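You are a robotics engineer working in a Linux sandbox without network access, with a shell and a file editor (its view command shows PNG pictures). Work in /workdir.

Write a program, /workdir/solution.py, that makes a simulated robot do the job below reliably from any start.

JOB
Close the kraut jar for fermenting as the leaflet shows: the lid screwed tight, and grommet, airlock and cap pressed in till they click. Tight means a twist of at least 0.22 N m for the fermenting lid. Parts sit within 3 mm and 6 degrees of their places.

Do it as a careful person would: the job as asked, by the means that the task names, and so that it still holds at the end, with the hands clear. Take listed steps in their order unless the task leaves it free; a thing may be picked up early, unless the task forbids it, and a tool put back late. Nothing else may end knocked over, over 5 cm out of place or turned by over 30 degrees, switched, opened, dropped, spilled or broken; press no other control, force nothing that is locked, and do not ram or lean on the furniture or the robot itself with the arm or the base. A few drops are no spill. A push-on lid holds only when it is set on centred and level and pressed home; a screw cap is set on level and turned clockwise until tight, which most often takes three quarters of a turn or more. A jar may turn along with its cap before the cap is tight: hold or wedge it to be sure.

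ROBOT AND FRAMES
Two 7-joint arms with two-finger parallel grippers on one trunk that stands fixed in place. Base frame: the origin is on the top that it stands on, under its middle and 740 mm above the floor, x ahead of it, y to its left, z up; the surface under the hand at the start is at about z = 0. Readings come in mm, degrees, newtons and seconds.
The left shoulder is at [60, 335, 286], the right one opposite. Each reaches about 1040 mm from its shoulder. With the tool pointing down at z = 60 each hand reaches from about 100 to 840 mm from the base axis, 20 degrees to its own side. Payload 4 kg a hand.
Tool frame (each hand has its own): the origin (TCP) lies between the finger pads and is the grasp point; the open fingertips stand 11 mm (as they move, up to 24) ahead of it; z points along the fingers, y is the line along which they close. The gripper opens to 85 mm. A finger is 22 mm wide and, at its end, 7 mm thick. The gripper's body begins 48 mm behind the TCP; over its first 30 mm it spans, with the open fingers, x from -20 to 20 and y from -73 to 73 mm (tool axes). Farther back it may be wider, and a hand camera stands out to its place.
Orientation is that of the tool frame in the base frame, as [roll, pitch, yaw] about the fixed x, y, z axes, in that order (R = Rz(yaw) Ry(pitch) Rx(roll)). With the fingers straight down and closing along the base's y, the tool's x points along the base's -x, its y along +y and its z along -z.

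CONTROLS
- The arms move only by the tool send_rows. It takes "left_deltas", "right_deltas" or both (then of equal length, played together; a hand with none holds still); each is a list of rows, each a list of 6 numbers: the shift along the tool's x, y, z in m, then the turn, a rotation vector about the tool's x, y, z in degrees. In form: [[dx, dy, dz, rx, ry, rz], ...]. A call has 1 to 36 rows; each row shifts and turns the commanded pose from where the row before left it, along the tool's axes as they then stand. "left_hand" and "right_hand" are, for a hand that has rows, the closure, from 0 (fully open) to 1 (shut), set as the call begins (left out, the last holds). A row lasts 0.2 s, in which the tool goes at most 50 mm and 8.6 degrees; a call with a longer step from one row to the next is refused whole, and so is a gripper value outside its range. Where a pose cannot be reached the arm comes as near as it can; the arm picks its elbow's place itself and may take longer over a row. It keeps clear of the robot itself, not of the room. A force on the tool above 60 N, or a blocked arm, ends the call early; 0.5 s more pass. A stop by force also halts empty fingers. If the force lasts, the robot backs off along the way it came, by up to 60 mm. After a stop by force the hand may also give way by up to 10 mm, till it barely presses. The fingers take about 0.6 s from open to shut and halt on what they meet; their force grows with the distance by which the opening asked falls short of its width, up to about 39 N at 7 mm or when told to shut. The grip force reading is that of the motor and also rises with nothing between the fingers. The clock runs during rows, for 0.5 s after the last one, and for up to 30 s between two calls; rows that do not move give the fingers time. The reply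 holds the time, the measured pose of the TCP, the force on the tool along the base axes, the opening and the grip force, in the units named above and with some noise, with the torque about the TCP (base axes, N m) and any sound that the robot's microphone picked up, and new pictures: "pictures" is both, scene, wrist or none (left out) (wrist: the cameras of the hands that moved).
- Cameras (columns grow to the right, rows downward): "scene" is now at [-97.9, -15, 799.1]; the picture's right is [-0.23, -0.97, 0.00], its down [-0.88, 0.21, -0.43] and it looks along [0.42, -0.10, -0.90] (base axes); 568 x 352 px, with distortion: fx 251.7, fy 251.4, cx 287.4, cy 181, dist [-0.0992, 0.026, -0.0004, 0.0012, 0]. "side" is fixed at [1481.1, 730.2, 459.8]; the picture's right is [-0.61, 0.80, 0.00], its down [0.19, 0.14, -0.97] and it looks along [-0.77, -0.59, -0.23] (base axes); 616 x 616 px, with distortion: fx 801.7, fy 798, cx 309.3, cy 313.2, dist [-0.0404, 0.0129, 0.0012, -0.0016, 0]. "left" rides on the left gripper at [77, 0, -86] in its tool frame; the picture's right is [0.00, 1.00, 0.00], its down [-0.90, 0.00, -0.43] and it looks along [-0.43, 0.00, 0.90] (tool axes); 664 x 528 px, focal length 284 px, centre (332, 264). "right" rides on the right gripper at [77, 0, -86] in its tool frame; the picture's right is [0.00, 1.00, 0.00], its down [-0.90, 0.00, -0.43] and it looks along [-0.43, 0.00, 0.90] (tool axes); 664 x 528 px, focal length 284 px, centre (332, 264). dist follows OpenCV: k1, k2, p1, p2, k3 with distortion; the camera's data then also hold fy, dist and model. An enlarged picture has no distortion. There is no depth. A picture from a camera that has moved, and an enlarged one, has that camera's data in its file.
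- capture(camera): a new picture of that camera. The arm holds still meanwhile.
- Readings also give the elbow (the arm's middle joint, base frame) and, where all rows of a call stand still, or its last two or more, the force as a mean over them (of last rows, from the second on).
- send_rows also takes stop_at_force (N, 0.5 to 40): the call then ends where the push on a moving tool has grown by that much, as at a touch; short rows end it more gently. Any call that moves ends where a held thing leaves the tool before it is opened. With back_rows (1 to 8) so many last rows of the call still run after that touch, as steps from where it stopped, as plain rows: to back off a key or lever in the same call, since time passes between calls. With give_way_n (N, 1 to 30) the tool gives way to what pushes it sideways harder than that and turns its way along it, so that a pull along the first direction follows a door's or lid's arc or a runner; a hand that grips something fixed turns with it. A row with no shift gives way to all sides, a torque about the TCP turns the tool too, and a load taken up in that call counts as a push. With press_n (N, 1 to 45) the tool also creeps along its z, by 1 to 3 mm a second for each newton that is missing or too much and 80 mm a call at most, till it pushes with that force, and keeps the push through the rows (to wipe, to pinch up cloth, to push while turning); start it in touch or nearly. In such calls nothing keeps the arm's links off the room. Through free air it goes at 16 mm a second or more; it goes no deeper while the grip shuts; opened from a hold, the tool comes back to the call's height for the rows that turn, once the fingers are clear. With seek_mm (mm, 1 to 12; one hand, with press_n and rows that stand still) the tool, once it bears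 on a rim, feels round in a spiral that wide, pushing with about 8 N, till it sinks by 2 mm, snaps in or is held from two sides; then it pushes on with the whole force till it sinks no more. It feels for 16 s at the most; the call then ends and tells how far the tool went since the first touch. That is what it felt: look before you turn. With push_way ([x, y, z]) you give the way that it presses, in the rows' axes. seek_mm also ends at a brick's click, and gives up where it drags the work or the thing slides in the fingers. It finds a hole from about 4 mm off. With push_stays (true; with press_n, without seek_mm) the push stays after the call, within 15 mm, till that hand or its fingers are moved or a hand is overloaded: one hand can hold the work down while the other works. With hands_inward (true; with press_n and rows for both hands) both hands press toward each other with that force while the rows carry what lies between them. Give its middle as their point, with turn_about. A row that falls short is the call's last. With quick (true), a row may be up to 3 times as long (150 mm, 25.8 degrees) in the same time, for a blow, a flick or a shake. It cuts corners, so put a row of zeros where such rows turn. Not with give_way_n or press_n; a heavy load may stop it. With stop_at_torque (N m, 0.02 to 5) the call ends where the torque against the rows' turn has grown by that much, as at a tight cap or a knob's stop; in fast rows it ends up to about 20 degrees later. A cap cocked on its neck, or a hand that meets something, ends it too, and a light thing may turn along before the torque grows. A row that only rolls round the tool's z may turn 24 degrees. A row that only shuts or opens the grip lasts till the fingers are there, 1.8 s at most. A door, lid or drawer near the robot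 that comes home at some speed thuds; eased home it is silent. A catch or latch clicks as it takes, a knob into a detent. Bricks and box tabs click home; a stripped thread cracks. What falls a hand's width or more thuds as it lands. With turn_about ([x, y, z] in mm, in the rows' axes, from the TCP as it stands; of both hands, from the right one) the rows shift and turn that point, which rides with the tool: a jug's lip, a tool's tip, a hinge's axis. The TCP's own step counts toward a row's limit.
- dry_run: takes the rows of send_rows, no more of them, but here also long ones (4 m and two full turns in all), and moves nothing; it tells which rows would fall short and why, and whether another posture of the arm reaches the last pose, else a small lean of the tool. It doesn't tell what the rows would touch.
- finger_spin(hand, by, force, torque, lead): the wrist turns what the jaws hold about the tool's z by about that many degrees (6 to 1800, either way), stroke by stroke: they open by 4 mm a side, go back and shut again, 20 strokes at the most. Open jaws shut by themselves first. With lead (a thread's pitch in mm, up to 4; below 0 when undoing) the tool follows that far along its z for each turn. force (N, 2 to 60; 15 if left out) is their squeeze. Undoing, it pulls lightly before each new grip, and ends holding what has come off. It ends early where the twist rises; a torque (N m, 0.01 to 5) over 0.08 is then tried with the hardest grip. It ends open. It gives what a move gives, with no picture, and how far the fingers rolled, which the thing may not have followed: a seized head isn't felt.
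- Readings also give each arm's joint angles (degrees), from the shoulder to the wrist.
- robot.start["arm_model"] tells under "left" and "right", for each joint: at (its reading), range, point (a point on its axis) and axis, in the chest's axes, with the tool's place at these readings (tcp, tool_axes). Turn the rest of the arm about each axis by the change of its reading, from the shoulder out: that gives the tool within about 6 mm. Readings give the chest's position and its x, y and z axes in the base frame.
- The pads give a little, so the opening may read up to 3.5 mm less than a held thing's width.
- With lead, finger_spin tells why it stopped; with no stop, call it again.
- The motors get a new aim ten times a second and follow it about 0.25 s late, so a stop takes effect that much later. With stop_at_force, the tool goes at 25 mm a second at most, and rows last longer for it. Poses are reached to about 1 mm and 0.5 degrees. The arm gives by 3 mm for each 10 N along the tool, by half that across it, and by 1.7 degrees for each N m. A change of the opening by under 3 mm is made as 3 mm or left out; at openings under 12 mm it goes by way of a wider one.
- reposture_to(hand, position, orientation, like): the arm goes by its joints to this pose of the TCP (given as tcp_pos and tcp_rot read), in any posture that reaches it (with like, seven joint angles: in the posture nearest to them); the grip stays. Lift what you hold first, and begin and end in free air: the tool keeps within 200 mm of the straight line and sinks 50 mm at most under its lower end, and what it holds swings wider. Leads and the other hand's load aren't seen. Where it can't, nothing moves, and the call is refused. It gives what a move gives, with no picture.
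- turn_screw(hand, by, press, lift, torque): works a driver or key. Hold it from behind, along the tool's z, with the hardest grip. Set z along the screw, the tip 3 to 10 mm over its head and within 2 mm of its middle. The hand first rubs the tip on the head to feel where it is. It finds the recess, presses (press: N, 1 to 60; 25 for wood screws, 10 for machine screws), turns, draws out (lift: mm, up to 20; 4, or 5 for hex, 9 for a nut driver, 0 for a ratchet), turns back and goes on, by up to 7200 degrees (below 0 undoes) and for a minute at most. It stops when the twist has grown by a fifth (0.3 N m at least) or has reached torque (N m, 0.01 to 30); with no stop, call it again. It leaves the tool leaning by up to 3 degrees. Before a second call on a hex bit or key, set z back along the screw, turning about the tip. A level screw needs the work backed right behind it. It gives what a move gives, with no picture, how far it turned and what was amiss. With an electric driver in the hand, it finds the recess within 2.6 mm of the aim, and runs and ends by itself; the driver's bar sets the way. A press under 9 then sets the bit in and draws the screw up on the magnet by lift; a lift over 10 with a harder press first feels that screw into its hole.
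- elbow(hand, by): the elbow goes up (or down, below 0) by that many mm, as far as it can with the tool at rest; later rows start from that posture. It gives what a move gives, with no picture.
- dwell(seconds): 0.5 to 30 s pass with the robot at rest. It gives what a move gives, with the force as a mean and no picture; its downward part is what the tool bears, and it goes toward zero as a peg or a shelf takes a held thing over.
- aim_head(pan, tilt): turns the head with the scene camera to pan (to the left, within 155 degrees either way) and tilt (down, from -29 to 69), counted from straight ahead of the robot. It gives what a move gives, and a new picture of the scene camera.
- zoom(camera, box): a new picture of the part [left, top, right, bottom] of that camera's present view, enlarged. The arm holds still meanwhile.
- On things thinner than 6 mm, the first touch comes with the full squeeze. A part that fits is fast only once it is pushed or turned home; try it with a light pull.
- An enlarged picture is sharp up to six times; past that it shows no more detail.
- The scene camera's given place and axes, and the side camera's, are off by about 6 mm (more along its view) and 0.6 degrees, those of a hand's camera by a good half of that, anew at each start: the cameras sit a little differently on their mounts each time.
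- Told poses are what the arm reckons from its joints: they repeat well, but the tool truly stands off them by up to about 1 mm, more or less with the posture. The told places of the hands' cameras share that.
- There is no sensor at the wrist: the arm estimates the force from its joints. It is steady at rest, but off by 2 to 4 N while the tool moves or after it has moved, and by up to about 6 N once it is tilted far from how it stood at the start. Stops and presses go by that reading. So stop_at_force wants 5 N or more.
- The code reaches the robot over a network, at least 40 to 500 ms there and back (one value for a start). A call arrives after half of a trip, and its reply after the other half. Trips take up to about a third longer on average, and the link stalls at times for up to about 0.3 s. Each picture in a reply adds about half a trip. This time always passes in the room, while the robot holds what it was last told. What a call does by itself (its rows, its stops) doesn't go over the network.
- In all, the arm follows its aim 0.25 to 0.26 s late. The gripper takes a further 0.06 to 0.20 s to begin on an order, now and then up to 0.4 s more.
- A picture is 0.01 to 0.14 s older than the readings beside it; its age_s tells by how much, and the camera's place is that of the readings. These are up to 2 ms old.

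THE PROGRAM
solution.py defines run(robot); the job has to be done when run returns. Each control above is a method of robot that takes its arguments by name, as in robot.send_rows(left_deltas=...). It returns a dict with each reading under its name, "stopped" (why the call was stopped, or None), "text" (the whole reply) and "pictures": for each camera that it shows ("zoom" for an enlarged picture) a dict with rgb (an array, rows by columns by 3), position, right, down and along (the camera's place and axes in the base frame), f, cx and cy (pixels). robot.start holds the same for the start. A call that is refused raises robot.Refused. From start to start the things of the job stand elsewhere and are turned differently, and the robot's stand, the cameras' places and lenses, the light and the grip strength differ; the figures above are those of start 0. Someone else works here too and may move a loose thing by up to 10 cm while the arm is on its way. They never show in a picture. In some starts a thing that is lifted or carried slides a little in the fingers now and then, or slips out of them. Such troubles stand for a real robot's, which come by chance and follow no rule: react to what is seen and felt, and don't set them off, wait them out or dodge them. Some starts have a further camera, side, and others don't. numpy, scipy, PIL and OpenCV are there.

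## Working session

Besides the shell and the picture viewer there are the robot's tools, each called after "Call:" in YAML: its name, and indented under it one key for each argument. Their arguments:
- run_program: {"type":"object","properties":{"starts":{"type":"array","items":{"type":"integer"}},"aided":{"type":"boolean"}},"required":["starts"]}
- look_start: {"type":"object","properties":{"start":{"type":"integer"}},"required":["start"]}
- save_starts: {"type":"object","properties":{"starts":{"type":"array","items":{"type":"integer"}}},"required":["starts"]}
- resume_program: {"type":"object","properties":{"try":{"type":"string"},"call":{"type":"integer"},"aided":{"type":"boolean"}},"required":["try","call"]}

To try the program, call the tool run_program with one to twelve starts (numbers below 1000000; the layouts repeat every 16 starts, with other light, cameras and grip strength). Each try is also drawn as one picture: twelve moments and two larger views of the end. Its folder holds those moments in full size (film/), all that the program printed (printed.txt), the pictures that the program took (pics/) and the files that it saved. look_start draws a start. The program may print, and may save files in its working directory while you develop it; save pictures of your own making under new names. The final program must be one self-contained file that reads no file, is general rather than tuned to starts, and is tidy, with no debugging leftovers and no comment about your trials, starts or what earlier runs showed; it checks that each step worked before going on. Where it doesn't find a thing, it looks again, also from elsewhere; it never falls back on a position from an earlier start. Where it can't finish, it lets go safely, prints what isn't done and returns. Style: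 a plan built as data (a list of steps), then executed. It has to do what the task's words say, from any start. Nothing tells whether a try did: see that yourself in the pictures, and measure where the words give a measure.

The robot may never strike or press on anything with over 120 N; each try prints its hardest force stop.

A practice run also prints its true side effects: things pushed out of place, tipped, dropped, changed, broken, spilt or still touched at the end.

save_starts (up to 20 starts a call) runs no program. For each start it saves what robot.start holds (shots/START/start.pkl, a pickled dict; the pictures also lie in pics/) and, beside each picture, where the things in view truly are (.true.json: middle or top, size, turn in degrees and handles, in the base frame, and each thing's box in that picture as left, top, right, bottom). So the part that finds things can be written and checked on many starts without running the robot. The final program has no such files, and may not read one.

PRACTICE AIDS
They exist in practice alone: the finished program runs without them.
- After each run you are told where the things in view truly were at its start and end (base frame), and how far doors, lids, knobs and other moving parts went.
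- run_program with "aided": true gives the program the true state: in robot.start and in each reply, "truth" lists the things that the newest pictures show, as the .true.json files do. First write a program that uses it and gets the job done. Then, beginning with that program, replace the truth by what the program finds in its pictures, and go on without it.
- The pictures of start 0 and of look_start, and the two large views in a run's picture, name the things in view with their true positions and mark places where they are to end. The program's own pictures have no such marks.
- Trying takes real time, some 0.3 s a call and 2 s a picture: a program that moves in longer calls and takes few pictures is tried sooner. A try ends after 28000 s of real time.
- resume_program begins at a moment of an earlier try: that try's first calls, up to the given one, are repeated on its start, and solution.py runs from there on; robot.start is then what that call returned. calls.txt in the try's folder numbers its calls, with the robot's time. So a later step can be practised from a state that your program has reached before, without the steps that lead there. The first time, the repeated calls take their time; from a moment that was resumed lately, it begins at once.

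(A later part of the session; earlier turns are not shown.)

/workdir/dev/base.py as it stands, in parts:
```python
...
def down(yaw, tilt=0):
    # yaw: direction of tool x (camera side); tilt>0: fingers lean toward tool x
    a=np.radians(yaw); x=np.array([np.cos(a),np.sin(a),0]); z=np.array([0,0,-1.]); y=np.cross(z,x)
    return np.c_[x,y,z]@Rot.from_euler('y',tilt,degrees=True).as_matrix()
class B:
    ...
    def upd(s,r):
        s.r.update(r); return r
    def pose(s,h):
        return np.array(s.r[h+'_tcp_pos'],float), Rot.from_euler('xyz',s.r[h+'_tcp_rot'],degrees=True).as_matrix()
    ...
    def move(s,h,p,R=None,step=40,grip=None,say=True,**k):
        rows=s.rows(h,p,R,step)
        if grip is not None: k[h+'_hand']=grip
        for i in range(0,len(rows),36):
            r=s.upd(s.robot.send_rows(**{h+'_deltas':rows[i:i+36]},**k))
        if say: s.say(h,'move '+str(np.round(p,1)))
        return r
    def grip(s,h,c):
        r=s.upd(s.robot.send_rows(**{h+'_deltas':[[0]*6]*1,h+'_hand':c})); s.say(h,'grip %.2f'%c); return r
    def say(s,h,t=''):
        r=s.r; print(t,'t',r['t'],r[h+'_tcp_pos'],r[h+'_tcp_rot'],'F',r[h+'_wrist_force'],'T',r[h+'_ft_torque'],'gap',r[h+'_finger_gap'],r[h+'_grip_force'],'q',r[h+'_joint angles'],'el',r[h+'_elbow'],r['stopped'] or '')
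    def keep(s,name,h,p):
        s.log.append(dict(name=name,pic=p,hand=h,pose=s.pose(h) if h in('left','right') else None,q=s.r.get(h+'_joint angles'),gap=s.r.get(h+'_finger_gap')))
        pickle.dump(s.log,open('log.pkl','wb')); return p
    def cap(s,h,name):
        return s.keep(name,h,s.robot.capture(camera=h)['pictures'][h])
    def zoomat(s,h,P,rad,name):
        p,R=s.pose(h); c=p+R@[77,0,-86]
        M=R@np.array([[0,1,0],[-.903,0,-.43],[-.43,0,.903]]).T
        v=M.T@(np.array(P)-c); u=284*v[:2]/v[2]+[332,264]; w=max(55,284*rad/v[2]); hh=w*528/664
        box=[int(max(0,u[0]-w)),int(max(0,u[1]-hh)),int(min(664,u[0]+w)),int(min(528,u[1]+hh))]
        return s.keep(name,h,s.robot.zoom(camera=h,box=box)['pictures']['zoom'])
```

```bash
cd /workdir; head -c 9000 runs/003_start0/printed.txt | cut -c1-700; echo ...; grep -E "^(move|grip)" runs/003_start0/printed.txt | tail -n +22 | cut -c1-260 | sed 's/F \[.*gap/gap/'
```

```text
{'stopped': None, 'text': 'left hand would fall short: row 3 (row 3: joint 4 at its end (1 is at the shoulder); short by 154.0 mm and 0.0 degrees; no clear posture reaches the last pose from here)', 'left hand would fall short': 'row 3 (row 3: joint 4 at its end (1 is at the shoulder); short by 154.0 mm and 0.0 degrees; no clear posture reaches the last pose from here)', 'pictures': {}}
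{'stopped': None, 'text': 'every row is in reach', 'every row is in reach': '', 'pictures': {}}
{'stopped': None, 'text': 'right hand would fall short: row 3 (row 3: joint 4 at its end (1 is at the shoulder); short by 166.0 mm and 0.0 degrees; no clear posture reaches the last pose from here; it does with the tool turned by [-15.0, 0.0, 0.0] degrees about the base axes)', 'right hand would fall short': 'row 3 (row 3: joint 4 at its end (1 is at the shoulder); short by 166.0 mm and 0.0 degrees; no clear posture reaches the last pose from here; it does with the tool turned by [-15.0, 0.0, 0.0] degrees about the base axes)', 'pictures': {}}
{'stopped': None, 'text': 'every row is in reach', 'every row is in reach': '', 'pictures': {}}
move [ 380 -330  420] t 3.0 [426.0, -291.5, 382.5] [179.9, 0.3, -179.6] F [-0.4, 0.8, -1.9] T [-0.19, -0.03, -0.1] gap 85.2 0.0 q [-47.9, 21.1, -77.4, 83.4, 20.6, 91.4, 152.4] el [149.9, -444.9, 681.0] stopped in row 5 (right hand): the arm was blocked (upper arm on something outside); the commanded pose is now the measured one
t: 3.0
left_tcp_pos: [424.6, 177.0, 360.5]
left_tcp_rot: [-180.0, 0.0, -180.0]
left_wrist_force: [0.2, 0.1, -0.5]
left_ft_torque: [0.05, 0.16, -0.02]
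left_finger_gap: 85.2
left_grip_force: 0.1
left_joint angles: [-0.5, 13.5, -30.1, 83.1, 6.8, 85.2, 150.5]
left_elbow: [155.1, 337.1, 696.1]
right_tcp_pos: [426.0, -291.5, 382.5]
right_tcp_rot: [179.9, 0.3, -179.6]
right_wrist_force: [-0.4, 0.8, -1.9]
right_ft_torque: [-0.19, -0.03, -0.1]
right_finger_gap: 85.2
right_grip_force: 0.0
right_joint angles: [-47.9, 21.1, -77.4, 83.4, 20.6, 91.4, 152.4]
right_elbow: [149.9, -444.9, 681.0]
right joints allow a turn about the tool's z of: [350.0, -60.0]
the right upper arm leant on something, up to 80 N
chest position: [-0.1, -0.1, 285.8]
chest axes: [[1.0, 0.0, 0.0], [0.0, 1.0, 0.0], [0.0, 0.0, 1.0]]
head pan, tilt: [-13.6, 64.4]
hardest press of base, trunk or arm so far: 66 N
stops so far: 1
stopped in row 5 (right hand): the arm was blocked (upper arm on something outside); the commanded pose is now the measured one
{'stopped': 'stopped in row 5 (right hand): the arm was blocked (upper arm on something outside); the commanded pose is now the measured one', 't': 3.0, 'left_tcp_pos': [424.6, 177.0, 360.5], 'left_tcp_rot': [-180.0, 0.0, -180.0], 'left_wrist_force': [0.2, 0.1, -0.5], 'left_ft_torque': [0.05, 0.16, -0.02], 'left_finger_gap': 85.2, 'left_grip_force': 0.1, 'left_joint angles': [-0.5, 13.5, -30.1, 83.1, 6.8, 85.2, 150.5], 'left_elbow': [155.1, 337.1, 696.1], 'right_tcp_pos': [426.0, -291.5, 382.5], 'right_tcp_rot': [179.9, 0.3, -179.6], 'right_wrist_force': [-0.4, 0.8, -1.9], 'right_ft_torque': [-0.19, -0.03, -0.1], 'right_finger_gap': 85.2, 'right_grip_force': 0.0, 'right_joint angles': [-47.9
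move [388. -60. 200.] t 6.0 [387.2, -59.0, 200.7] [-180.0, 0.0, -180.0] F [-0.4, -0.9, -0.6] T [0.25, 0.08, 0.0] gap 85.2 0.1 q [31.9, 35.7, -30.6, 82.0, 18.8, 67.3, 115.0] el [269.9, 207.0, 629.1] 
move [388. -60. 200.] t 7.6 [388.0, -60.4, 199.2] [-180.0, 0.0, -180.0] F [-0.6, -0.7, -0.4] T [0.2, 0.03, -0.07] gap 85.2 0.0 q [32.0, 36.0, -30.5, 81.8, 18.9, 67.3, 115.0] el [271.0, 206.1, 628.0] 
move [388. -60. 260.] t 9.0 [387.7, -61.3, 261.0] [-180.0, 0.0, -180.0] F [0.0, -1.0, 0.4] T [0.36, 0.05, -0.05] gap 85.2 0.1 q [31.8, 33.0, -31.9, 74.9, 17.2, 76.7, 116.6] el [255.9, 216.1, 639.9] 
move [388. -60. 260.] t 9.8 [388.3, -59.2, 259.5] [-180.0, 0.0, -180.0] F [0.4, -1.7, 0.5] T [0.52, 0.04, -0.04] gap 85.2 0.0 q [31.5, 33.0, -31.9, 75.2, 17.2, 76.5, 116.8] el [255.9, 217.1, 640.7] 
move [388. -60. 200.] t 13.6 [388.3, -60.8, 199.1] [-179.8, -0.1, 90.0] F [-0.1, -0.3, 1.6] T [0.29, 0.08, 0.0] gap 85.2 0.0 q [14.2, 61.1, -86.6, 80.7, 60.8, 91.7, 175.6] el [416.9, 251.2, 495.0] 
move [388. -60. 200.] t 14.4 [388.1, -59.7, 200.5] [179.6, -0.1, 90.0] F [0.1, -0.8, 1.0] T [0.36, 0.1, -0.04] gap 85.2 0.1 q [14.1, 60.7, -86.5, 81.3, 60.9, 91.4, 175.2] el [416.2, 253.0, 497.0] 
move [388. -60. 260.] t 15.7 [388.3, -59.8, 259.6] [-179.6, 0.4, 90.0] F [0.2, -1.5, -0.2] T [0.32, -0.06, -0.07] gap 85.2 0.1 q [15.2, 61.5, -96.7, 74.4, 63.3, 102.7, 175.4] el [417.1, 246.0, 492.0] 
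move [388. -60. 260.] t 16.5 [387.7, -60.2, 259.8] [179.7, -0.1, 90.0] F [0.4, -0.8, 0.2] T [0.31, 0.07, -0.11] gap 85.2 0.1 q [15.7, 61.2, -96.3, 74.6, 63.5, 102.9, 175.1] el [414.9, 243.0, 493.9] 
move [388. -60. 200.] t 18.1 [385.6, -59.2, 254.3] [179.7, 0.0, 83.2] F [0.8, -1.3, 0.8] T [0.28, 0.05, -0.1] gap 85.2 0.1 q [19.3, 73.0, -114.8, 75.9, 78.3, 117.4, 175.1] el [442.8, 211.0, 414.0] 
move [388. -60. 200.] t 18.9 [384.7, -59.1, 253.6] [179.7, 0.0, 82.7] F [1.3, -1.2, 1.2] T [0.27, 0.15, -0.15] gap 85.2 0.0 q [19.3, 73.1, -114.7, 76.2, 78.2, 117.3, 175.3] el [442.8, 211.0, 414.0] 
move [388. -60. 260.] t 19.9 [383.7, -58.7, 253.7] [179.7, 0.0, 82.1] F [1.7, -1.1, 0.6] T [0.26, 0.22, -0.09] gap 85.2 0.0 q [19.3, 73.1, -114.8, 76.4, 78.1, 117.3, 175.6] el [442.8, 211.0, 414.0] 
move [388. -60. 260.] t 20.8 [382.7, -58.5, 253.4] [179.2, 0.1, 82.1] F [1.8, -1.0, 0.2] T [0.31, 0.23, -0.14] gap 85.2 0.0 q [19.2, 73.0, -114.7, 77.1, 78.2, 117.1, 175.2] el [443.0, 211.9, 414.9] 
move [388. -60. 200.] t 22.1 [381.9, -58.3, 252.6] [179.2, 0.1, 81.7] F [1.4, -0.7, 0.5] T [0.28, 0.21, 0.11] gap 85.2 0.1 q [19.2, 73.1, -114.7, 77.4, 78.1, 117.0, 175.4] el [443.0, 211.8, 414.1] 
move [388. -60. 200.] t 22.9 [381.5, -58.0, 252.5] [179.3, 0.5, 81.2] F [0.4, -0.3, 0.4] T [0.24, 0.11, 0.15] gap 85.2 0.0 q [18.8, 73.2, -115.0, 77.9, 78.1, 116.7, 175.6] el [444.1, 214.1, 413.0] 
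move [388. -60. 260.] t 24.0 [380.5, -58.0, 252.4] [179.2, 0.4, 81.3] F [0.1, -0.6, 1.0] T [0.15, 0.04, 0.05] gap 85.2 0.1 q [19.2, 73.7, -115.9, 78.0, 78.7, 117.5, 175.2] el [445.0, 210.9, 408.9] 
move [388. -60. 260.] t 24.8 [379.5, -57.4, 251.3] [179.2, 0.4, 80.8] F [0.3, -0.7, 1.0] T [0.26, 0.33, 0.03] gap 85.2 0.1 q [19.1, 73.8, -115.8, 78.3, 78.6, 117.4, 175.4] el [445.1, 211.9, 409.0] 
move [388. -60. 260.] t 26.3 [378.1, -57.2, 252.0] [178.9, 0.4, 80.4] F [0.0, -0.6, 0.5] T [0.34, 0.29, 0.07] gap 85.2 0.1 q [19.1, 73.7, -115.8, 78.8, 78.6, 117.3, 175.4] el [445.1, 212.1, 409.9] 
move [388. -60. 260.] t 27.3 [388.9, -59.2, 259.2] [179.9, 0.1, 90.2] F [-2.0, -1.5, 0.3] T [0.08, -0.16, -0.26] gap 85.2 0.0 q [17.5, 68.7, -108.3, 74.7, 73.0, 112.2, 170.8] el [436.0, 226.0, 444.0] 
move [653 164 220] t 28.6 [431.5, -22.0, 251.7] [-180.0, 0.3, 90.0] F [-0.4, -0.4, 0.0] T [0.1, 0.11, 0.15] gap 85.2 0.1 q [12.9, 73.6, -115.0, 75.3, 79.0, 117.3, 175.5] el [454.9, 254.0, 410.0] 
move [653 164 110] t 29.4 [438.3, -14.7, 245.8] [179.9, 0.2, 90.5] F [0.3, -0.5, 0.8] T [0.3, 0.21, 0.05] gap 85.2 0.0 q [11.7, 74.1, -114.7, 76.0, 79.2, 116.9, 175.8] el [457.8, 262.7, 406.0] 
move [653 164 220] t 31.4 [439.5, -10.7, 244.9] [179.5, 0.3, 90.4] F [0.5, 0.2, 1.0] T [0.06, 0.33, -0.11] gap 85.2 0.1 q [11.2, 74.6, -115.5, 76.9, 79.8, 117.4, 175.5] el [458.9, 266.2, 403.1] 
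move [653 164 110] t 32.2 [440.2, -9.4, 244.2] [179.5, 0.3, 90.4] F [0.5, 0.0, 1.0] T [0.02, 0.22, -0.06] gap 85.2 0.1 q [11.0, 74.7, -115.4, 77.2, 79.8, 117.3, 175.6] el [460.0, 267.1, 402.2] 
move [666 -51 220] t 34.2 [441.1, -8.9, 242.9] [179.2, 0.9, 90.4] F [0.0, 0.9, 1.1] T [0.24, 0.09, -0.03] gap 85.2 0.1 q [10.5, 74.8, -115.6, 78.0, 80.0, 116.8, 175.4] el [459.8, 271.2, 401.0] 
move [666 -51 110] t 35.1 [442.9, -9.5, 240.7] [179.2, 0.9, 90.4] F [0.0, 0.9, 1.3] T [0.02, 0.09, 0.09] gap 85.2 0.0 q [10.8, 75.6, -116.4, 77.8, 81.0, 117.4, 175.5] el [462.1, 267.9, 396.0] 
move [ 470 -209  220] t 37.0 [444.5, -20.2, 238.8] [178.7, 0.9, 90.9] F [0.6, 0.7, 1.3] T [0.07, 0.17, -0.08] gap 85.2 0.0 q [12.3, 75.9, -116.2, 76.7, 82.5, 117.4, 175.2] el [460.0, 258.0, 394.1] 
move [ 470 -209  110] t 37.9 [445.7, -43.5, 222.5] [179.0, 0.7, 91.3] F [0.2, 0.3, 1.2] T [0.03, 0.18, 0.04] gap 85.2 0.0 q [15.6, 78.1, -116.2, 74.2, 86.0, 117.5, 175.5] el [459.0, 234.1, 378.0] 
move [284 -23 220] t 40.6 [282.9, -23.2, 220.6] [-179.9, 0.2, 90.1] F [0.0, -0.2, -0.2] T [0.32, 0.14, 0.17] 
...
move [653 164 220] t 31.4 [439.5, -10.7, 244.9] [179.5, 0.3, 90.4] gap 85.2 0.1 q [11.2, 74.6, -115.5, 76.9, 79.8, 117.4, 175.5] el [458.9, 266.2, 403.1] 
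move [653 164 110] t 32.2 [440.2, -9.4, 244.2] [179.5, 0.3, 90.4] gap 85.2 0.1 q [11.0, 74.7, -115.4, 77.2, 79.8, 117.3, 175.6] el [460.0, 267.1, 402.2] 
move [666 -51 220] t 34.2 [441.1, -8.9, 242.9] [179.2, 0.9, 90.4] gap 85.2 0.1 q [10.5, 74.8, -115.6, 78.0, 80.0, 116.8, 175.4] el [459.8, 271.2, 401.0] 
move [666 -51 110] t 35.1 [442.9, -9.5, 240.7] [179.2, 0.9, 90.4] gap 85.2 0.0 q [10.8, 75.6, -116.4, 77.8, 81.0, 117.4, 175.5] el [462.1, 267.9, 396.0] 
move [ 470 -209  220] t 37.0 [444.5, -20.2, 238.8] [178.7, 0.9, 90.9] gap 85.2 0.0 q [12.3, 75.9, -116.2, 76.7, 82.5, 117.4, 175.2] el [460.0, 258.0, 394.1] 
move [ 470 -209  110] t 37.9 [445.7, -43.5, 222.5] [179.0, 0.7, 91.3] gap 85.2 0.0 q [15.6, 78.1, -116.2, 74.2, 86.0, 117.5, 175.5] el [459.0, 234.1, 378.0] 
move [284 -23 220] t 40.6 [282.9, -23.2, 220.6] [-179.9, 0.2, 90.1] gap 85.2 0.3 q [15.0, 66.9, -107.2, 97.7, 64.2, 102.3, 150.7] el [434.7, 243.1, 455.9] 
move [547 -61 220] t 43.6 [436.8, -44.8, 219.5] [179.9, 0.1, 90.2] gap 85.2 0.1 q [16.0, 78.1, -115.5, 74.4, 84.6, 117.3, 175.4] el [459.0, 231.1, 378.0] 
move [547 -61 110] t 44.4 [441.8, -45.5, 212.8] [179.9, 0.1, 90.7] gap 85.2 0.1 q [16.1, 79.2, -115.9, 74.2, 86.0, 117.6, 175.6] el [460.1, 229.8, 371.1] 
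move [547 -61 220] t 46.4 [443.0, -44.6, 212.9] [179.8, 0.1, 91.2] gap 85.2 0.0 q [15.9, 79.1, -115.8, 74.2, 86.0, 117.5, 175.3] el [459.9, 230.8, 371.0] 
move [547 -61 110] t 47.2 [442.6, -43.6, 211.8] [179.8, 0.1, 90.8] gap 85.2 0.0 q [15.7, 79.2, -115.8, 74.5, 85.9, 117.4, 175.5] el [461.1, 231.9, 369.8] 
move [479 106 220] t 49.4 [449.4, -5.8, 213.0] [179.4, 0.3, 90.8] gap 85.2 0.2 q [10.3, 79.0, -116.4, 79.8, 83.6, 117.3, 175.2] el [468.0, 271.1, 371.0] 
move [479 106 110] t 50.5 [462.1, 45.4, 168.0] [179.8, 0.7, 91.1] gap 85.2 0.0 q [2.9, 85.4, -117.8, 88.5, 85.9, 117.2, 175.4] el [479.0, 323.0, 324.9] 
move [479 106 220] t 52.5 [460.8, 52.0, 174.1] [179.7, 0.1, 91.1] gap 85.2 0.0 q [2.5, 84.6, -117.8, 88.7, 84.9, 117.8, 175.2] el [479.0, 326.9, 331.0] 
move [479 106 110] t 53.3 [459.8, 52.4, 173.0] [179.7, 0.1, 90.6] gap 85.2 0.1 q [2.4, 84.7, -117.8, 89.0, 84.9, 117.7, 175.5] el [478.8, 327.0, 330.0] 
move [180  49 220] t 56.6 [179.6, 50.2, 218.3] [179.4, 0.4, 90.1] gap 85.2 0.1 q [13.5, 58.9, -111.6, 117.1, 53.5, 92.8, 132.4] el [411.1, 261.0, 508.1] 
move [180  49 110] t 57.8 [179.2, 48.9, 109.7] [-179.4, -0.3, 89.9] gap 85.2 0.1 q [16.7, 68.8, -99.0, 126.5, 67.0, 84.0, 126.4] el [437.2, 229.9, 444.0] 
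move [ 228 -110  220] t 60.9 [228.9, -110.6, 219.1] [180.0, -0.3, 90.3] gap 85.2 0.1 q [30.1, 63.8, -97.7, 86.9, 63.8, 98.6, 148.9] el [390.0, 152.9, 478.1] 
move [ 228 -110  110] t 62.2 [228.1, -109.3, 110.0] [179.9, 0.4, 89.7] gap 85.2 0.0 q [29.3, 73.0, -91.8, 96.8, 73.2, 89.6, 144.0] el [414.9, 145.1, 415.0] 
move [400 200 220] t 67.1 [398.3, 200.1, 219.4] [179.9, 0.1, 90.3] gap 85.2 0.0 q [-22.1, 72.3, -117.9, 107.6, 63.4, 109.4, 175.2] el [423.9, 493.9, 419.1] 
grip 0.00 t 68.7 [398.5, 201.1, 219.7] [179.9, 0.1, 90.3] gap 85.2 0.0 q [-22.2, 72.4, -117.9, 107.6, 63.4, 109.4, 175.3] el [424.1, 494.8, 419.0] 
grip 0.10 t 70.3 [398.5, 201.1, 219.5] [179.9, 0.1, 90.3] gap 76.3 0.1 q [-22.2, 72.4, -117.9, 107.6, 63.4, 109.4, 175.3] el [424.1, 494.8, 419.0] 
grip 0.20 t 71.6 [398.4, 201.0, 219.5] [179.9, 0.1, 90.3] gap 68.4 0.1 q [-22.2, 72.4, -117.9, 107.6, 63.4, 109.4, 175.3] el [424.1, 494.8, 419.0] 
grip 0.30 t 72.9 [398.4, 201.0, 219.5] [179.9, 0.1, 90.3] gap 59.2 0.1 q [-22.2, 72.4, -117.9, 107.6, 63.4, 109.4, 175.3] el [424.1, 494.8, 419.0] 
grip 0.40 t 74.2 [398.4, 201.0, 219.4] [179.9, 0.1, 90.3] gap 51.1 0.0 q [-22.2, 72.4, -117.9, 107.6, 63.4, 109.4, 175.3] el [424.1, 494.8, 419.0] 
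grip 0.50 t 75.5 [398.4, 201.0, 219.4] [179.9, 0.1, 90.3] gap 42.4 0.1 q [-22.2, 72.4, -117.9, 107.6, 63.4, 109.4, 175.3] el [423.9, 495.0, 418.1] 
grip 0.60 t 76.7 [398.4, 201.1, 219.4] [179.9, 0.1, 90.3] gap 34.4 0.1 q [-22.2, 72.4, -117.9, 107.6, 63.4, 109.4, 175.3] el [423.9, 495.0, 418.1] 
grip 0.70 t 78.0 [398.4, 201.1, 219.3] [179.9, 0.1, 90.3] gap 25.2 0.1 q [-22.2, 72.4, -117.9, 107.6, 63.4, 109.4, 175.3] el [423.9, 495.0, 418.1] 
grip 0.80 t 79.6 [398.4, 201.1, 219.3] [179.9, 0.1, 90.3] gap 17.2 0.1 q [-22.2, 72.4, -117.9, 107.6, 63.4, 109.4, 175.3] el [423.9, 495.0, 418.1] 
grip 0.90 t 80.9 [398.4, 201.0, 219.3] [179.9, 0.1, 90.3] gap 8.4 0.1 q [-22.2, 72.4, -117.9, 107.6, 63.4, 109.4, 175.3] el [423.9, 495.0, 418.1] 
grip 1.00 t 82.2 [398.4, 201.1, 219.2] [179.9, 0.1, 90.3] gap 0.0 31.0 q [-22.2, 72.4, -117.9, 107.6, 63.4, 109.4, 175.3] el [423.9, 495.0, 418.1] 
```

```bash
cd /workdir
cat >> dev/base.py <<'E'
def rz(a): c,s=np.cos(a),np.sin(a); return np.array([[c,-s,0],[s,c,0],[0,0,1.]])
def ry(a): c,s=np.cos(a),np.sin(a); return np.array([[c,0,s],[0,1.,0],[-s,0,c]])
class Kin:
    def __init__(s,m,chest):
        s.at=np.array(m['at']); s.pt=np.array(m['point'])+chest; s.ax=np.array(m['axis']); s.ax/=np.linalg.norm(s.ax,axis=1)[:,None]
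        s.tcp=np.array(m['tcp'])+chest; s.R=np.array(m['tool_axes']).T; s.rng=np.array(m['range'])
        pts,R,ax=s.fk(np.zeros(7),True)
        s.sg=np.sign([ax[i][1 if i%2 else 2] for i in range(7)]); s.R0=R; s.S=pts[1]*1; s.S[:2]=pts[0][:2]
        s.L=np.diff(pts[[1,3,5,7],2])
    def fk(s,q,axes=False):
        R=np.eye(3); t=np.zeros(3); pts=[]; ax=[]
        for i in range(7):
            pts.append(R@s.pt[i]+t); ax.append(R@s.ax[i])
            Q=Rot.from_rotvec(s.ax[i]*np.radians(q[i]-s.at[i])).as_matrix()
            t=t+R@(s.pt[i]-Q@s.pt[i]); R=R@Q
        pts.append(R@s.tcp+t)
        return (np.array(pts),R@s.R,ax) if axes else (np.array(pts),R@s.R)
    def ik(s,p,R,d=0):
        w=np.array(p)-R[:,2]*s.L[2]-s.S; a=np.arctan2(w[1],w[0])+np.radians(d)
        A=w[0]*np.cos(a)+w[1]*np.sin(a); C=(w@w+s.L[0]**2-s.L[1]**2)/(2*s.L[0])/np.hypot(A,w[2])
        if abs(C)>1: return None
        q2=np.arctan2(A,w[2])-np.arccos(C); M=rz(a)@ry(q2); v=M.T@w-[0,0,s.L[0]]
        q3=np.arctan2(v[1],v[0]); q4=np.arctan2(np.hypot(v[0],v[1]),v[2]); N=(M@rz(q3)@ry(q4)).T@R@s.R0.T
        e=Rot.from_matrix(N).as_euler('ZYZ')
        return np.degrees([a,q2,q3,q4,*e])*s.sg
def rep(b,h,p,R,d=0,say=True):
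    k=Kin(b.robot.start['arm_model'][h],np.array([0,0,285.8])); q=k.ik(p,R,d)
    t0=b.r['t']
    try:
        r=b.upd(b.robot.reposture_to(hand=h,position=[float(x) for x in p],orientation=[float(x) for x in Rot.from_matrix(R).as_euler('xyz',degrees=True)],like=[float(x) for x in q]))
        if say: b.say(h,f'rep {np.round(p)} like {q.round()} dt {r["t"]-t0:.1f}')
        return r
    except b.robot.Refused as e: print('refused',p,q,e)
E
python3 - <<'E'
exec(open('/workdir/dev/base.py').read())
st=pickle.load(open('/workdir/shots/0/start.pkl','rb'))
for h in('left','right'):
    k=Kin(st['arm_model'][h],np.array(st['chest position'])); print(k.fk(np.zeros(7)),k.sg,k.L)
    for yaw in (0,90,170):
      for d in (0,20):
        q=k.ik([400,0,200],down(yaw),d); print(q,k.fk(q)[0][-1],k.fk(q)[1][:,0])
k=Kin(st['arm_model']['left'],np.array(st['chest position']))
print(k.fk([29.3, 73.0, -91.8, 96.8, 73.2, 89.6, 144.0])[0][[3,7]],'[228.1, -109.3, 110.0]')
E
cat > dev/e2.py <<'E'
def run(robot):
    b=B(robot); h='left'
    r=rep(b,'right',[350,-280,400],down(0)); print(r['text'][-400:])
    J=np.array([388,-60,0.])
    rep(b,h,J+[0,0,330],down(-50))
    for yaw in (180,270,0,90):
        for z in (260,200):
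            rep(b,h,J+[0,0,z],down(yaw))
            b.zoomat(h,J+[0,0,110],90,f'jar_{yaw}_{z}')
        b.cap(h,f'full_{yaw}')
    rep(b,h,J+[0,0,260],down(0))
    print('small steps')
    def st(d,n=1,still=0):
        R=b.pose(h)[1]; b.upd(robot.send_rows(left_deltas=[list(R.T@np.array(d)/1000/n)+[0,0,0]]*n+[[0]*6]*still)); print(d,n,still,b.r['t'],b.r['left_tcp_pos'],b.r['left_tcp_rot'],b.r['left_wrist_force'])
    st([0,0,0]);st([0,0,0])
    for i in range(6): st([.3,0,0])
    for i in range(6): st([-.3,0,0])
    for i in range(6): st([0,.3,0])
    for i in range(6): st([0,0,-1])
    st([0,0,0])
    for i in range(3): st([0,0,-20]);st([0,0,0]);st([0,0,20]);st([0,0,0])
    for i in range(2): st([0,0,-20],10,2);st([0,0,0]);st([0,0,20],10,2);st([0,0,0])
    for n,P in dict(plate=[653,164,20],weight=[666,-51,13],lid=[547,-61,19],cup=[479,106,19],cap=[180,49,7],block=[228,-110,12],bell=[284,-23,16],grommet=[29,-151,10]).items():
        for yaw in (dict(cup=(0,-25,65),bell=(60,),grommet=(-90,),block=(-90,),cap=(0,)).get(n,(0,))):
            if rep(b,h,[P[0],P[1],220],down(yaw),30 if n=='grommet' else 0) is None: continue
            b.move(h,[P[0],P[1],100])
            b.zoomat(h,P,60,f'{n}_{yaw}')
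            b.move(h,[P[0],P[1],220],say=False)
    rep(b,h,[400,200,250],down(0))
    for c in (0,.2,.45,.55,.67,.75,.86,1):
        b.grip(h,c); b.cap(h,f'f_{c}')
        if c in(0,.45,.75,1):
            p=robot.start['pictures']['side']; v=np.array([p['right'],p['down'],p['along']])@([400,200,290]-p['position']); u=v[:2]/v[2]*p['f']+[p['cx'],p['cy']]
            b.keep(f'sidef_{c}','side',robot.zoom(camera='side',box=[int(u[0]-70),int(u[1]-80),int(u[0]+70),int(u[1]+60)])['pictures']['zoom'])
    rep(b,h,[350,280,400],down(0))
    h='right'
    rep(b,h,[470,-209,300],down(90)); b.move(h,[470,-209,130]); b.zoomat(h,[470,-209,6],60,'seal'); b.move(h,[470,-209,300])
    b.keep('scene','scene',robot.aim_head(pan=0,tilt=69)['pictures']['scene'])
    b.keep('side','side',robot.capture(camera='side')['pictures']['side'])
E
cat dev/base.py dev/e2.py > solution.py
```

```text
(array([[  59.9 ,  329.9 ,  157.5 ],
       [  59.94,  335.3 ,  285.8 ],
       [  59.93,  341.63,  496.22],
       [  59.92,  335.32,  706.6 ],
       [  59.97,  328.87,  915.04],
       [  59.97,  328.66, 1020.93],
       [  59.92,  328.54, 1188.33],
       [  59.85,  328.49, 1330.43]]), array([[-1.,  0.,  0.],
       [-0., -1.,  0.],
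       [ 0.,  0.,  1.]])) [-1.  1.  1.  1.  1.  1.  1.] [420.8  314.33 309.5 ]
[ 44.13  27.86  -0.    90.29   0.    61.84 -44.13] [399.17  -1.11 199.97] [ 1. -0.  0.]
[ 24.13  30.6  -31.04  90.29  17.01  63.85 -59.18] [395.     2.73 203.33] [ 1. -0.  0.]
[  44.13   27.86   -0.     90.29    0.01   61.85 -134.13] [399.1   -0.89 199.97] [0. 1. 0.]
[  24.13   30.6   -31.04   90.29   17.01   63.87 -149.18] [394.92   2.96 203.33] [0. 1. 0.]
[ 44.13  27.86  -0.    90.29  -0.    61.86 145.87] [398.89  -0.94 199.97] [-0.98  0.17  0.  ]
[ 24.13  30.6  -31.04  90.29  17.    63.87 130.82] [394.71   2.91 203.33] [-0.98  0.17  0.  ]
(array([[  59.9 , -330.1 ,  157.5 ],
       [  59.93, -335.47,  285.8 ],
       [  59.87, -341.83,  496.14],
       [  59.87, -335.52,  706.54],
       [  59.82, -329.1 ,  914.96],
       [  59.89, -328.91, 1020.95],
       [  59.93, -328.7 , 1188.35],
       [  59.94, -328.62, 1330.46]]), array([[-1., -0.,  0.],
       [ 0., -1.,  0.],
       [ 0.,  0.,  1.]])) [ 1.  1. -1.  1. -1.  1. -1.] [420.74 314.42 309.5 ]
[ 44.15  27.87   0.    90.26   0.    61.87 -44.15] [398.99   0.99 200.01] [ 1. -0. -0.]
[ 64.15  30.61  31.04  90.26 -17.    63.88 -29.11] [402.97   5.08 196.67] [ 1. -0.  0.]
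[44.15 27.87  0.   90.26  0.   61.87 45.85] [398.94   0.95 200.01] [0. 1. 0.]
[ 64.15  30.61  31.04  90.26 -17.    63.88  60.89] [402.92   5.03 196.67] [0. 1. 0.]
[ 44.15  27.87   0.    90.26  -0.    61.87 125.85] [398.97   0.9  200.01] [-0.98  0.17  0.  ]
[ 64.15  30.61  31.04  90.26 -17.01  63.88 140.89] [402.95   4.98 196.67] [-0.98  0.17  0.  ]
[[ 415.09  144.24  414.87]
 [ 227.91 -109.09  110.05]] [228.1, -109.3, 110.0]
```

Call:
run_program:
  starts: [0]
  aided: true

```text
start 0: the program crashed; ended at 109 s after 74 calls; force stops 0; side effects: none; picture: runs/004_start0/film.png
truly, at the start (base frame, mm): stemmed press plate middle [653.0, 164.0, 20.0], turned -170.0 degrees; stoneware weight middle [666.0, -51.0, 13.0], turned -132.0 degrees; lip seal middle [470.0, -209.0, 6.0], turned 5.0 degrees; airlock bell middle [284.0, -23.0, 16.0], turned -47.0 degrees; fermenting lid middle [547.0, -61.0, 19.0], turned 113.0 degrees; rubber grommet middle [29.0, -151.0, 10.0], turned -166.0 degrees; airlock cup middle [479.0, 106.0, 19.0], turned 65.0 degrees; airlock cap middle [180.0, 49.0, 7.0], turned -87.0 degrees; fermenting jar leaflet middle [576.0, -380.0, 133.0], turned 177.0 degrees; square kraut jar middle [388.0, -60.0, 68.0], turned 180.0 degrees; airlock block middle [228.0, -110.0, 12.0], turned 180.0 degrees
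truly, at the end (base frame, mm): stemmed press plate middle [653.0, 164.0, 20.0], turned -170.0 degrees; stoneware weight middle [666.0, -51.0, 13.0], turned -132.0 degrees; lip seal middle [470.0, -209.0, 6.0], turned 5.0 degrees; airlock bell middle [284.0, -23.0, 16.0], turned -47.0 degrees; fermenting lid middle [547.0, -61.0, 19.0], turned 113.0 degrees; rubber grommet middle [29.0, -151.0, 10.0], turned -166.0 degrees; airlock cup middle [479.0, 106.0, 19.0], turned 65.0 degrees; airlock cap middle [180.0, 49.0, 7.0], turned -87.0 degrees; square kraut jar middle [388.0, -60.0, 68.0], turned 180.0 degrees; fermenting jar leaflet middle [576.0, -380.0, 133.0], turned 177.0 degrees; airlock block middle [228.0, -110.0, 12.0], turned 180.0 degrees
, 0, 0] 1 0 82.0 [388.1, -58.5, 233.8] [179.9, 0.0, -0.1] [-0.5, 0.5, 1.7]
[0, 0, 20] 1 0 82.9 [387.6, -58.3, 254.3] [179.8, -0.1, -0.1] [0.2, -0.4, 0.4]
[0, 0, 0] 1 0 83.7 [387.7, -57.9, 254.0] [179.9, 0.0, -0.1] [0.3, -0.1, 0.3]
[0, 0, -20] 1 0 84.5 [388.3, -58.4, 233.7] [179.9, 0.0, -0.1] [-0.3, -1.2, 2.5]
[0, 0, 0] 1 0 85.4 [388.2, -58.3, 234.2] [179.9, 0.0, -0.1] [-0.3, -1.1, 2.3]
[0, 0, 20] 1 0 86.2 [387.6, -57.8, 254.3] [179.9, -0.1, -0.1] [0.3, -1.2, -0.4]
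[0, 0, 0] 1 0 87.1 [387.8, -57.9, 253.9] [179.9, 0.0, -0.1] [0.3, -1.3, -0.3]
[0, 0, -20] 10 2 90.1 [388.1, -58.2, 233.8] [179.9, 0.0, -0.1] [0.5, -1.0, 1.4]
[0, 0, 0] 1 0 91.0 [388.1, -58.2, 234.0] [179.9, 0.0, -0.1] [0.5, -1.0, 1.5]
[0, 0, 20] 10 2 94.0 [388.1, -57.9, 254.2] [179.9, 0.0, -0.1] [1.0, -0.5, -0.8]
[0, 0, 0] 1 0 94.9 [388.0, -57.9, 254.1] [179.9, 0.0, -0.1] [1.0, -0.6, -0.7]
[0, 0, -20] 10 2 98.0 [388.4, -58.0, 234.3] [179.9, 0.0, -0.1] [0.9, -0.6, 1.4]
[0, 0, 0] 1 0 98.8 [388.4, -58.0, 234.3] [179.9, 0.0, -0.1] [0.9, -0.6, 1.4]
[0, 0, 20] 10 2 101.8 [387.7, -58.4, 253.6] [179.9, 0.0, -0.1] [-0.4, -0.9, -0.2]
[0, 0, 0] 1 0 102.7 [387.7, -58.4, 253.5] [179.9, 0.0, -0.1] [-0.3, -0.8, -0.3]
rep [653 164 220] like [ 16.  46.  -0.  52.  -0.  82. -16.] dt 2.7 t 105.4 [653.0, 164.4, 220.3] [179.9, 0.0, -0.1] F [-0.3, -1.4, 1.5] T [0.27, 0.17, -0.17] gap 85.2 0.0 q [15.6, 46.4, 0.5, 52.1, -0.5, 81.5, -15.1] el [354.9, 253.0, 575.9] 
move [653 164 100] t 106.8 [653.0, 164.0, 99.5] [179.9, 0.0, -0.1] F [-0.3, -1.2, 0.7] T [0.21, 0.15, 0.11] gap 85.2 0.1 q [15.7, 52.1, 0.4, 63.4, -0.5, 64.5, -15.1] el [380.7, 246.1, 544.0] 
Traceback (most recent call last):
  File "solution.py", line 100, in run
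    if rep(b,h,[P[0],P[1],220],down(yaw),30 if n=='grommet' else 0) is None: continue
       ~~~^^^^^^^^^^^^^^^^^^^^^^^^^^^^^^^^^^^^^^^^^^^^^^^^^^^^^^^^^
  File "solution.py", line 72, in rep
    r=b.upd(b.robot.reposture_to(hand=h,position=[float(x) for x in p],orientation=[float(x) for x in Rot.from_matrix(R).as_euler('xyz',degrees=True)],like=[float(x) for x in q]))
                                                                                                                                                                               ^
TypeError: 'NoneType' object is not iterable
```

```bash
cd /workdir; cut -c1-260 runs/004_start0/printed.txt | head -62; python3 - <<'E'
import pickle,cv2,numpy as np
L=pickle.load(open('/workdir/runs/004_start0/log.pkl','rb'))
print([(l['name'],l['pic']['rgb'].shape,l['pic']['f']) for l in L])
d={l['name']:l['pic']['rgb'][...,::-1] for l in L}
a=[cv2.resize(d[n],(664,528)) for n in('jar_180_260','jar_0_200','full_0','plate_0')]
cv2.imwrite('/tmp/a.png',np.vstack([np.hstack(a[:2]),np.hstack(a[2:])]))
E
```

```text
rep [ 350 -280  400] like [ 10.  -3.   0.  92.   0.  91. -10.] dt 8.4 t 8.4 [349.6, -279.7, 399.8] [-179.9, 0.0, 0.1] F [2.7, 0.8, -1.6] T [-0.07, 0.44, -0.04] gap 85.2 0.0 q [8.6, -2.8, -0.9, 92.2, -0.1, 90.5, -9.4] el [40.9, -337.9, 706.0] 
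49.6, -279.7, 399.8]
right_tcp_rot: [-179.9, 0.0, 0.1]
right_wrist_force: [2.7, 0.8, -1.6]
right_ft_torque: [-0.07, 0.44, -0.04]
right_finger_gap: 85.2
right_grip_force: 0.0
right_joint angles: [8.6, -2.8, -0.9, 92.2, -0.1, 90.5, -9.4]
right_elbow: [40.9, -337.9, 706.0]
chest position: [-0.1, -0.1, 285.8]
chest axes: [[1.0, 0.0, 0.0], [0.0, 1.0, 0.0], [0.0, 0.0, 1.0]]
head pan, tilt: [-13.6, 64.4]
rep [388. -60. 330.] like [50. 28.  0. 66. -0. 87.  0.] dt 8.3 t 16.7 [388.1, -59.8, 330.0] [179.9, 0.1, -50.2] F [1.2, -0.1, 0.2] T [0.29, 0.4, -0.1] gap 85.2 0.1 q [48.5, 27.9, -2.2, 65.5, 1.0, 86.8, -0.3] el [194.9, 186.1, 658.1] 
rep [388. -60. 260.] like [ 50.  29.   0.  76.  -0.  75. 130.] dt 7.4 t 24.1 [388.1, -59.9, 259.8] [-180.0, 0.0, -180.0] F [-0.8, -0.7, 1.3] T [0.22, -0.04, 0.07] gap 85.2 0.1 q [51.2, 29.3, 2.3, 76.1, -1.1, 74.6, 131.1] el [192.9, 173.1, 653.1] 
rep [388. -60. 200.] like [ 50.  32.   0.  83.  -0.  65. 130.] dt 1.6 t 25.7 [388.3, -59.8, 199.2] [179.9, 0.0, -180.0] F [0.4, -1.1, 0.7] T [0.37, 0.19, -0.03] gap 85.2 0.0 q [49.5, 32.3, -0.5, 82.7, 0.3, 65.1, 129.9] el [210.0, 162.0, 641.1] 
rep [388. -60. 260.] like [50. 29.  0. 76. -0. 75. 40.] dt 5.7 t 31.4 [387.6, -60.5, 259.9] [-179.9, 0.0, -90.1] F [-0.5, -0.2, -0.4] T [0.14, 0.15, -0.13] gap 85.2 0.1 q [49.7, 29.4, -0.3, 75.9, 0.2, 74.6, 40.1] el [198.0, 176.1, 653.0] 
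rep [388. -60. 200.] like [50. 32.  0. 83. -0. 65. 40.] dt 1.6 t 33.0 [387.7, -60.0, 199.7] [-179.9, 0.0, -90.1] F [0.6, -1.5, 2.4] T [0.26, 0.22, 0.01] gap 85.2 0.1 q [49.4, 32.2, -0.8, 82.7, 0.6, 65.0, 39.8] el [209.8, 162.9, 642.0] 
rep [388. -60. 260.] like [ 50.  29.   0.  76.   0.  75. -50.] dt 5.8 t 38.8 [388.3, -60.0, 259.6] [179.8, -0.2, 0.0] F [-0.3, -1.1, 0.6] T [0.19, -0.01, -0.12] gap 85.2 0.2 q [50.1, 29.2, 0.6, 76.3, -0.3, 74.3, -49.5] el [196.1, 175.9, 653.0] 
rep [388. -60. 200.] like [ 50.  32.   0.  83.   0.  65. -50.] dt 1.6 t 40.4 [387.6, -59.9, 200.2] [180.0, 0.0, 0.0] F [0.1, -0.1, 0.8] T [0.14, 0.14, -0.02] gap 85.2 0.1 q [50.1, 32.2, 0.4, 82.7, -0.3, 65.1, -49.5] el [208.0, 162.0, 642.0] 
rep [388. -60. 260.] like [  50.   29.    0.   76.    0.   75. -140.] dt 5.7 t 46.1 [388.0, -60.1, 259.6] [179.8, 0.0, 90.0] F [0.8, -1.6, 0.5] T [0.26, 0.29, 0.0] gap 85.2 0.1 q [50.3, 29.3, 0.7, 76.1, -0.3, 74.5, -139.6] el [195.7, 175.0, 653.0] 
rep [388. -60. 200.] like [  50.   32.    0.   83.    0.   65. -140.] dt 1.6 t 47.7 [387.6, -60.0, 199.9] [179.8, 0.0, 90.0] F [-0.1, -1.3, 0.9] T [0.29, 0.13, 0.02] gap 85.2 0.1 q [50.5, 32.1, 1.0, 82.9, -0.4, 64.9, -139.4] el [207.0, 161.0, 641.9] 
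rep [388. -60. 260.] like [ 50.  29.   0.  76.   0.  75. -50.] dt 5.8 t 53.5 [388.0, -59.9, 259.9] [179.9, 0.0, -0.1] F [0.3, -0.9, -0.2] T [0.15, 0.23, -0.09] gap 85.2 0.1 q [48.8, 29.4, -1.6, 76.0, 0.8, 74.5, -50.3] el [200.1, 178.1, 652.9] 
small steps
[0, 0, 0] 1 0 54.4 [388.0, -60.0, 259.9] [179.9, 0.0, -0.1] [0.5, -1.0, -0.2]
[0, 0, 0] 1 0 55.2 [388.0, -59.9, 260.0] [179.9, 0.0, -0.1] [0.5, -0.9, -0.2]
[0.3, 0, 0] 1 0 56.0 [388.0, -60.0, 260.0] [179.9, 0.0, -0.1] [0.6, -1.0, -0.2]
[0.3, 0, 0] 1 0 56.9 [388.0, -59.9, 260.0] [179.9, 0.0, -0.1] [0.6, -1.0, -0.2]
[0.3, 0, 0] 1 0 57.8 [389.3, -60.2, 259.8] [179.9, 0.0, -0.1] [0.3, -0.9, 0.3]
[0.3, 0, 0] 1 0 58.6 [389.2, -60.3, 259.8] [179.9, 0.0, -0.1] [0.3, -0.8, 0.3]
[0.3, 0, 0] 1 0 59.5 [389.2, -60.3, 259.8] [179.9, 0.0, -0.1] [0.3, -0.9, 0.3]
[0.3, 0, 0] 1 0 60.3 [390.2, -60.4, 260.0] [179.9, 0.0, -0.1] [0.1, -0.5, 0.4]
[-0.3, 0, 0] 1 0 61.1 [390.1, -60.5, 259.9] [179.9, 0.0, -0.1] [0.2, -0.5, 0.4]
[-0.3, 0, 0] 1 0 62.0 [389.0, -60.3, 259.8] [179.9, 0.0, -0.1] [0.1, -0.6, 0.7]
[-0.3, 0, 0] 1 0 62.9 [389.0, -60.3, 259.8] [179.9, 0.0, -0.1] [0.1, -0.6, 0.7]
[-0.3, 0, 0] 1 0 63.8 [389.0, -60.3, 259.8] [179.9, 0.0, -0.1] [0.1, -0.5, 0.7]
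[-0.3, 0, 0] 1 0 64.8 [388.0, -59.9, 259.8] [179.9, 0.0, -0.1] [0.6, -0.6, 0.9]
[-0.3, 0, 0] 1 0 65.6 [388.1, -59.8, 259.9] [179.9, 0.0, -0.1] [0.6, -0.6, 0.8]
[0, 0.3, 0] 1 0 66.5 [388.1, -59.8, 259.8] [179.9, 0.0, -0.1] [0.7, -0.6, 0.9]
[0, 0.3, 0] 1 0 67.3 [388.1, -59.8, 259.8] [179.9, 0.0, -0.1] [0.5, -0.6, 0.9]
[0, 0.3, 0] 1 0 68.1 [388.3, -59.0, 259.8] [179.9, 0.0, -0.1] [0.2, -1.1, 0.9]
[0, 0.3, 0] 1 0 69.0 [388.2, -59.1, 259.9] [179.9, 0.0, -0.1] [0.3, -1.1, 1.0]
[0, 0.3, 0] 1 0 69.8 [388.2, -59.2, 259.9] [179.9, 0.0, -0.1] [0.4, -1.1, 1.0]
[0, 0.3, 0] 1 0 70.7 [388.7, -57.9, 259.6] [179.9, 0.0, -0.1] [0.1, -1.4, 0.9]
[0, 0, -1] 1 0 71.8 [388.7, -57.8, 258.7] [179.9, 0.0, -0.1] [0.2, -1.5, 1.6]
[0, 0, -1] 1 0 72.6 [388.7, -58.0, 257.7] [179.9, 0.0, -0.1] [0.3, -1.1, 1.6]
[0, 0, -1] 1 0 73.5 [388.4, -57.8, 256.6] [179.9, 0.0, -0.1] [0.3, -0.9, 1.6]
[0, 0, -1] 1 0 74.3 [388.4, -57.7, 256.6] [179.9, 0.0, -0.1] [0.3, -1.0, 1.8]
[0, 0, -1] 1 0 75.2 [387.3, -57.8, 255.0] [179.9, 0.0, -0.1] [0.4, -0.6, 1.8]
[0, 0, -1] 1 0 76.0 [387.6, -57.6, 253.9] [179.9, 0.0, -0.1] [0.5, -0.5, 1.9]
[0, 0, 0] 1 0 76.9 [387.7, -57.6, 253.9] [179.9, 0.0, -0.1] [0.5, -0.6, 1.9]
[0, 0, -20] 1 0 77.8 [387.9, -58.3, 233.6] [179.9, 0.0, -0.1] [0.7, 0.7, 1.2]
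[0, 0, 0] 1 0 78.7 [387.7, -58.1, 233.9] [179.9, 0.0, -0.1] [0.6, 0.6, 1.4]
[0, 0, 20] 1 0 79.5 [388.0, -58.0, 254.4] [179.9, 0.0, -0.1] [0.1, -0.5, -0.3]
[0, 0, 0] 1 0 80.3 [387.9, -58.1, 254.1] [179.9, 0.0, -0.1] [0.1, -0.5, -0.3]
[0, 0, -20] 1 0 81.2 [388.3, -58.6, 233.5] [179.9, 0.0, -0.1] [-0.4, 0.5, 1.7]
[0, 0, 0] 1 0 82.0 [388.1, -58.5, 233.8] [179.9, 0.0, -0.1] [-0.5, 0.5, 1.7]
[0, 0, 20] 1 0 82.9 [387.6, -58.3, 254.3] [179.8, -0.1, -0.1] [0.2, -0.4, 0.4]
[0, 0, 0] 1 0 83.7 [387.7, -57.9, 254.0] [179.9, 0.0, -0.1] [0.3, -0.1, 0.3]
[0, 0, -20] 1 0 84.5 [388.3, -58.4, 233.7] [179.9, 0.0, -0.1] [-0.3, -1.2, 2.5]
[0, 0, 0] 1 0 85.4 [388.2, -58.3, 234.2] [179.9, 0.0, -0.1] [-0.3, -1.1, 2.3]
[0, 0, 20] 1 0 86.2 [387.6, -57.8, 254.3] [179.9, -0.1, -0.1] [0.3, -1.2, -0.4]
[0, 0, 0] 1 0 87.1 [387.8, -57.9, 253.9] [179.9, 0.0, -0.1] [0.3, -1.3, -0.3]
[('jar_180_260', (528, 664, 3), 904.9), ('jar_180_200', (528, 664, 3), 702.3), ('full_180', (528, 664, 3), 283.5), ('jar_270_260', (528, 664, 3), 907.1), ('jar_270_200', (528, 664, 3), 704.9), ('full_270', (528, 664, 3), 283.5), ('jar_0_260', (528, 664, 3), 904.9), ('jar_0_200', (528, 664, 3), 706.0), ('full_0', (528, 664, 3), 283.5), ('jar_90_260', (528, 664, 3), 904.9), ('jar_90_200', (528, 664, 3), 704.9), ('full_90', (528, 664, 3), 283.5), ('plate_0', (528, 664, 3), 1006.5)]
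```

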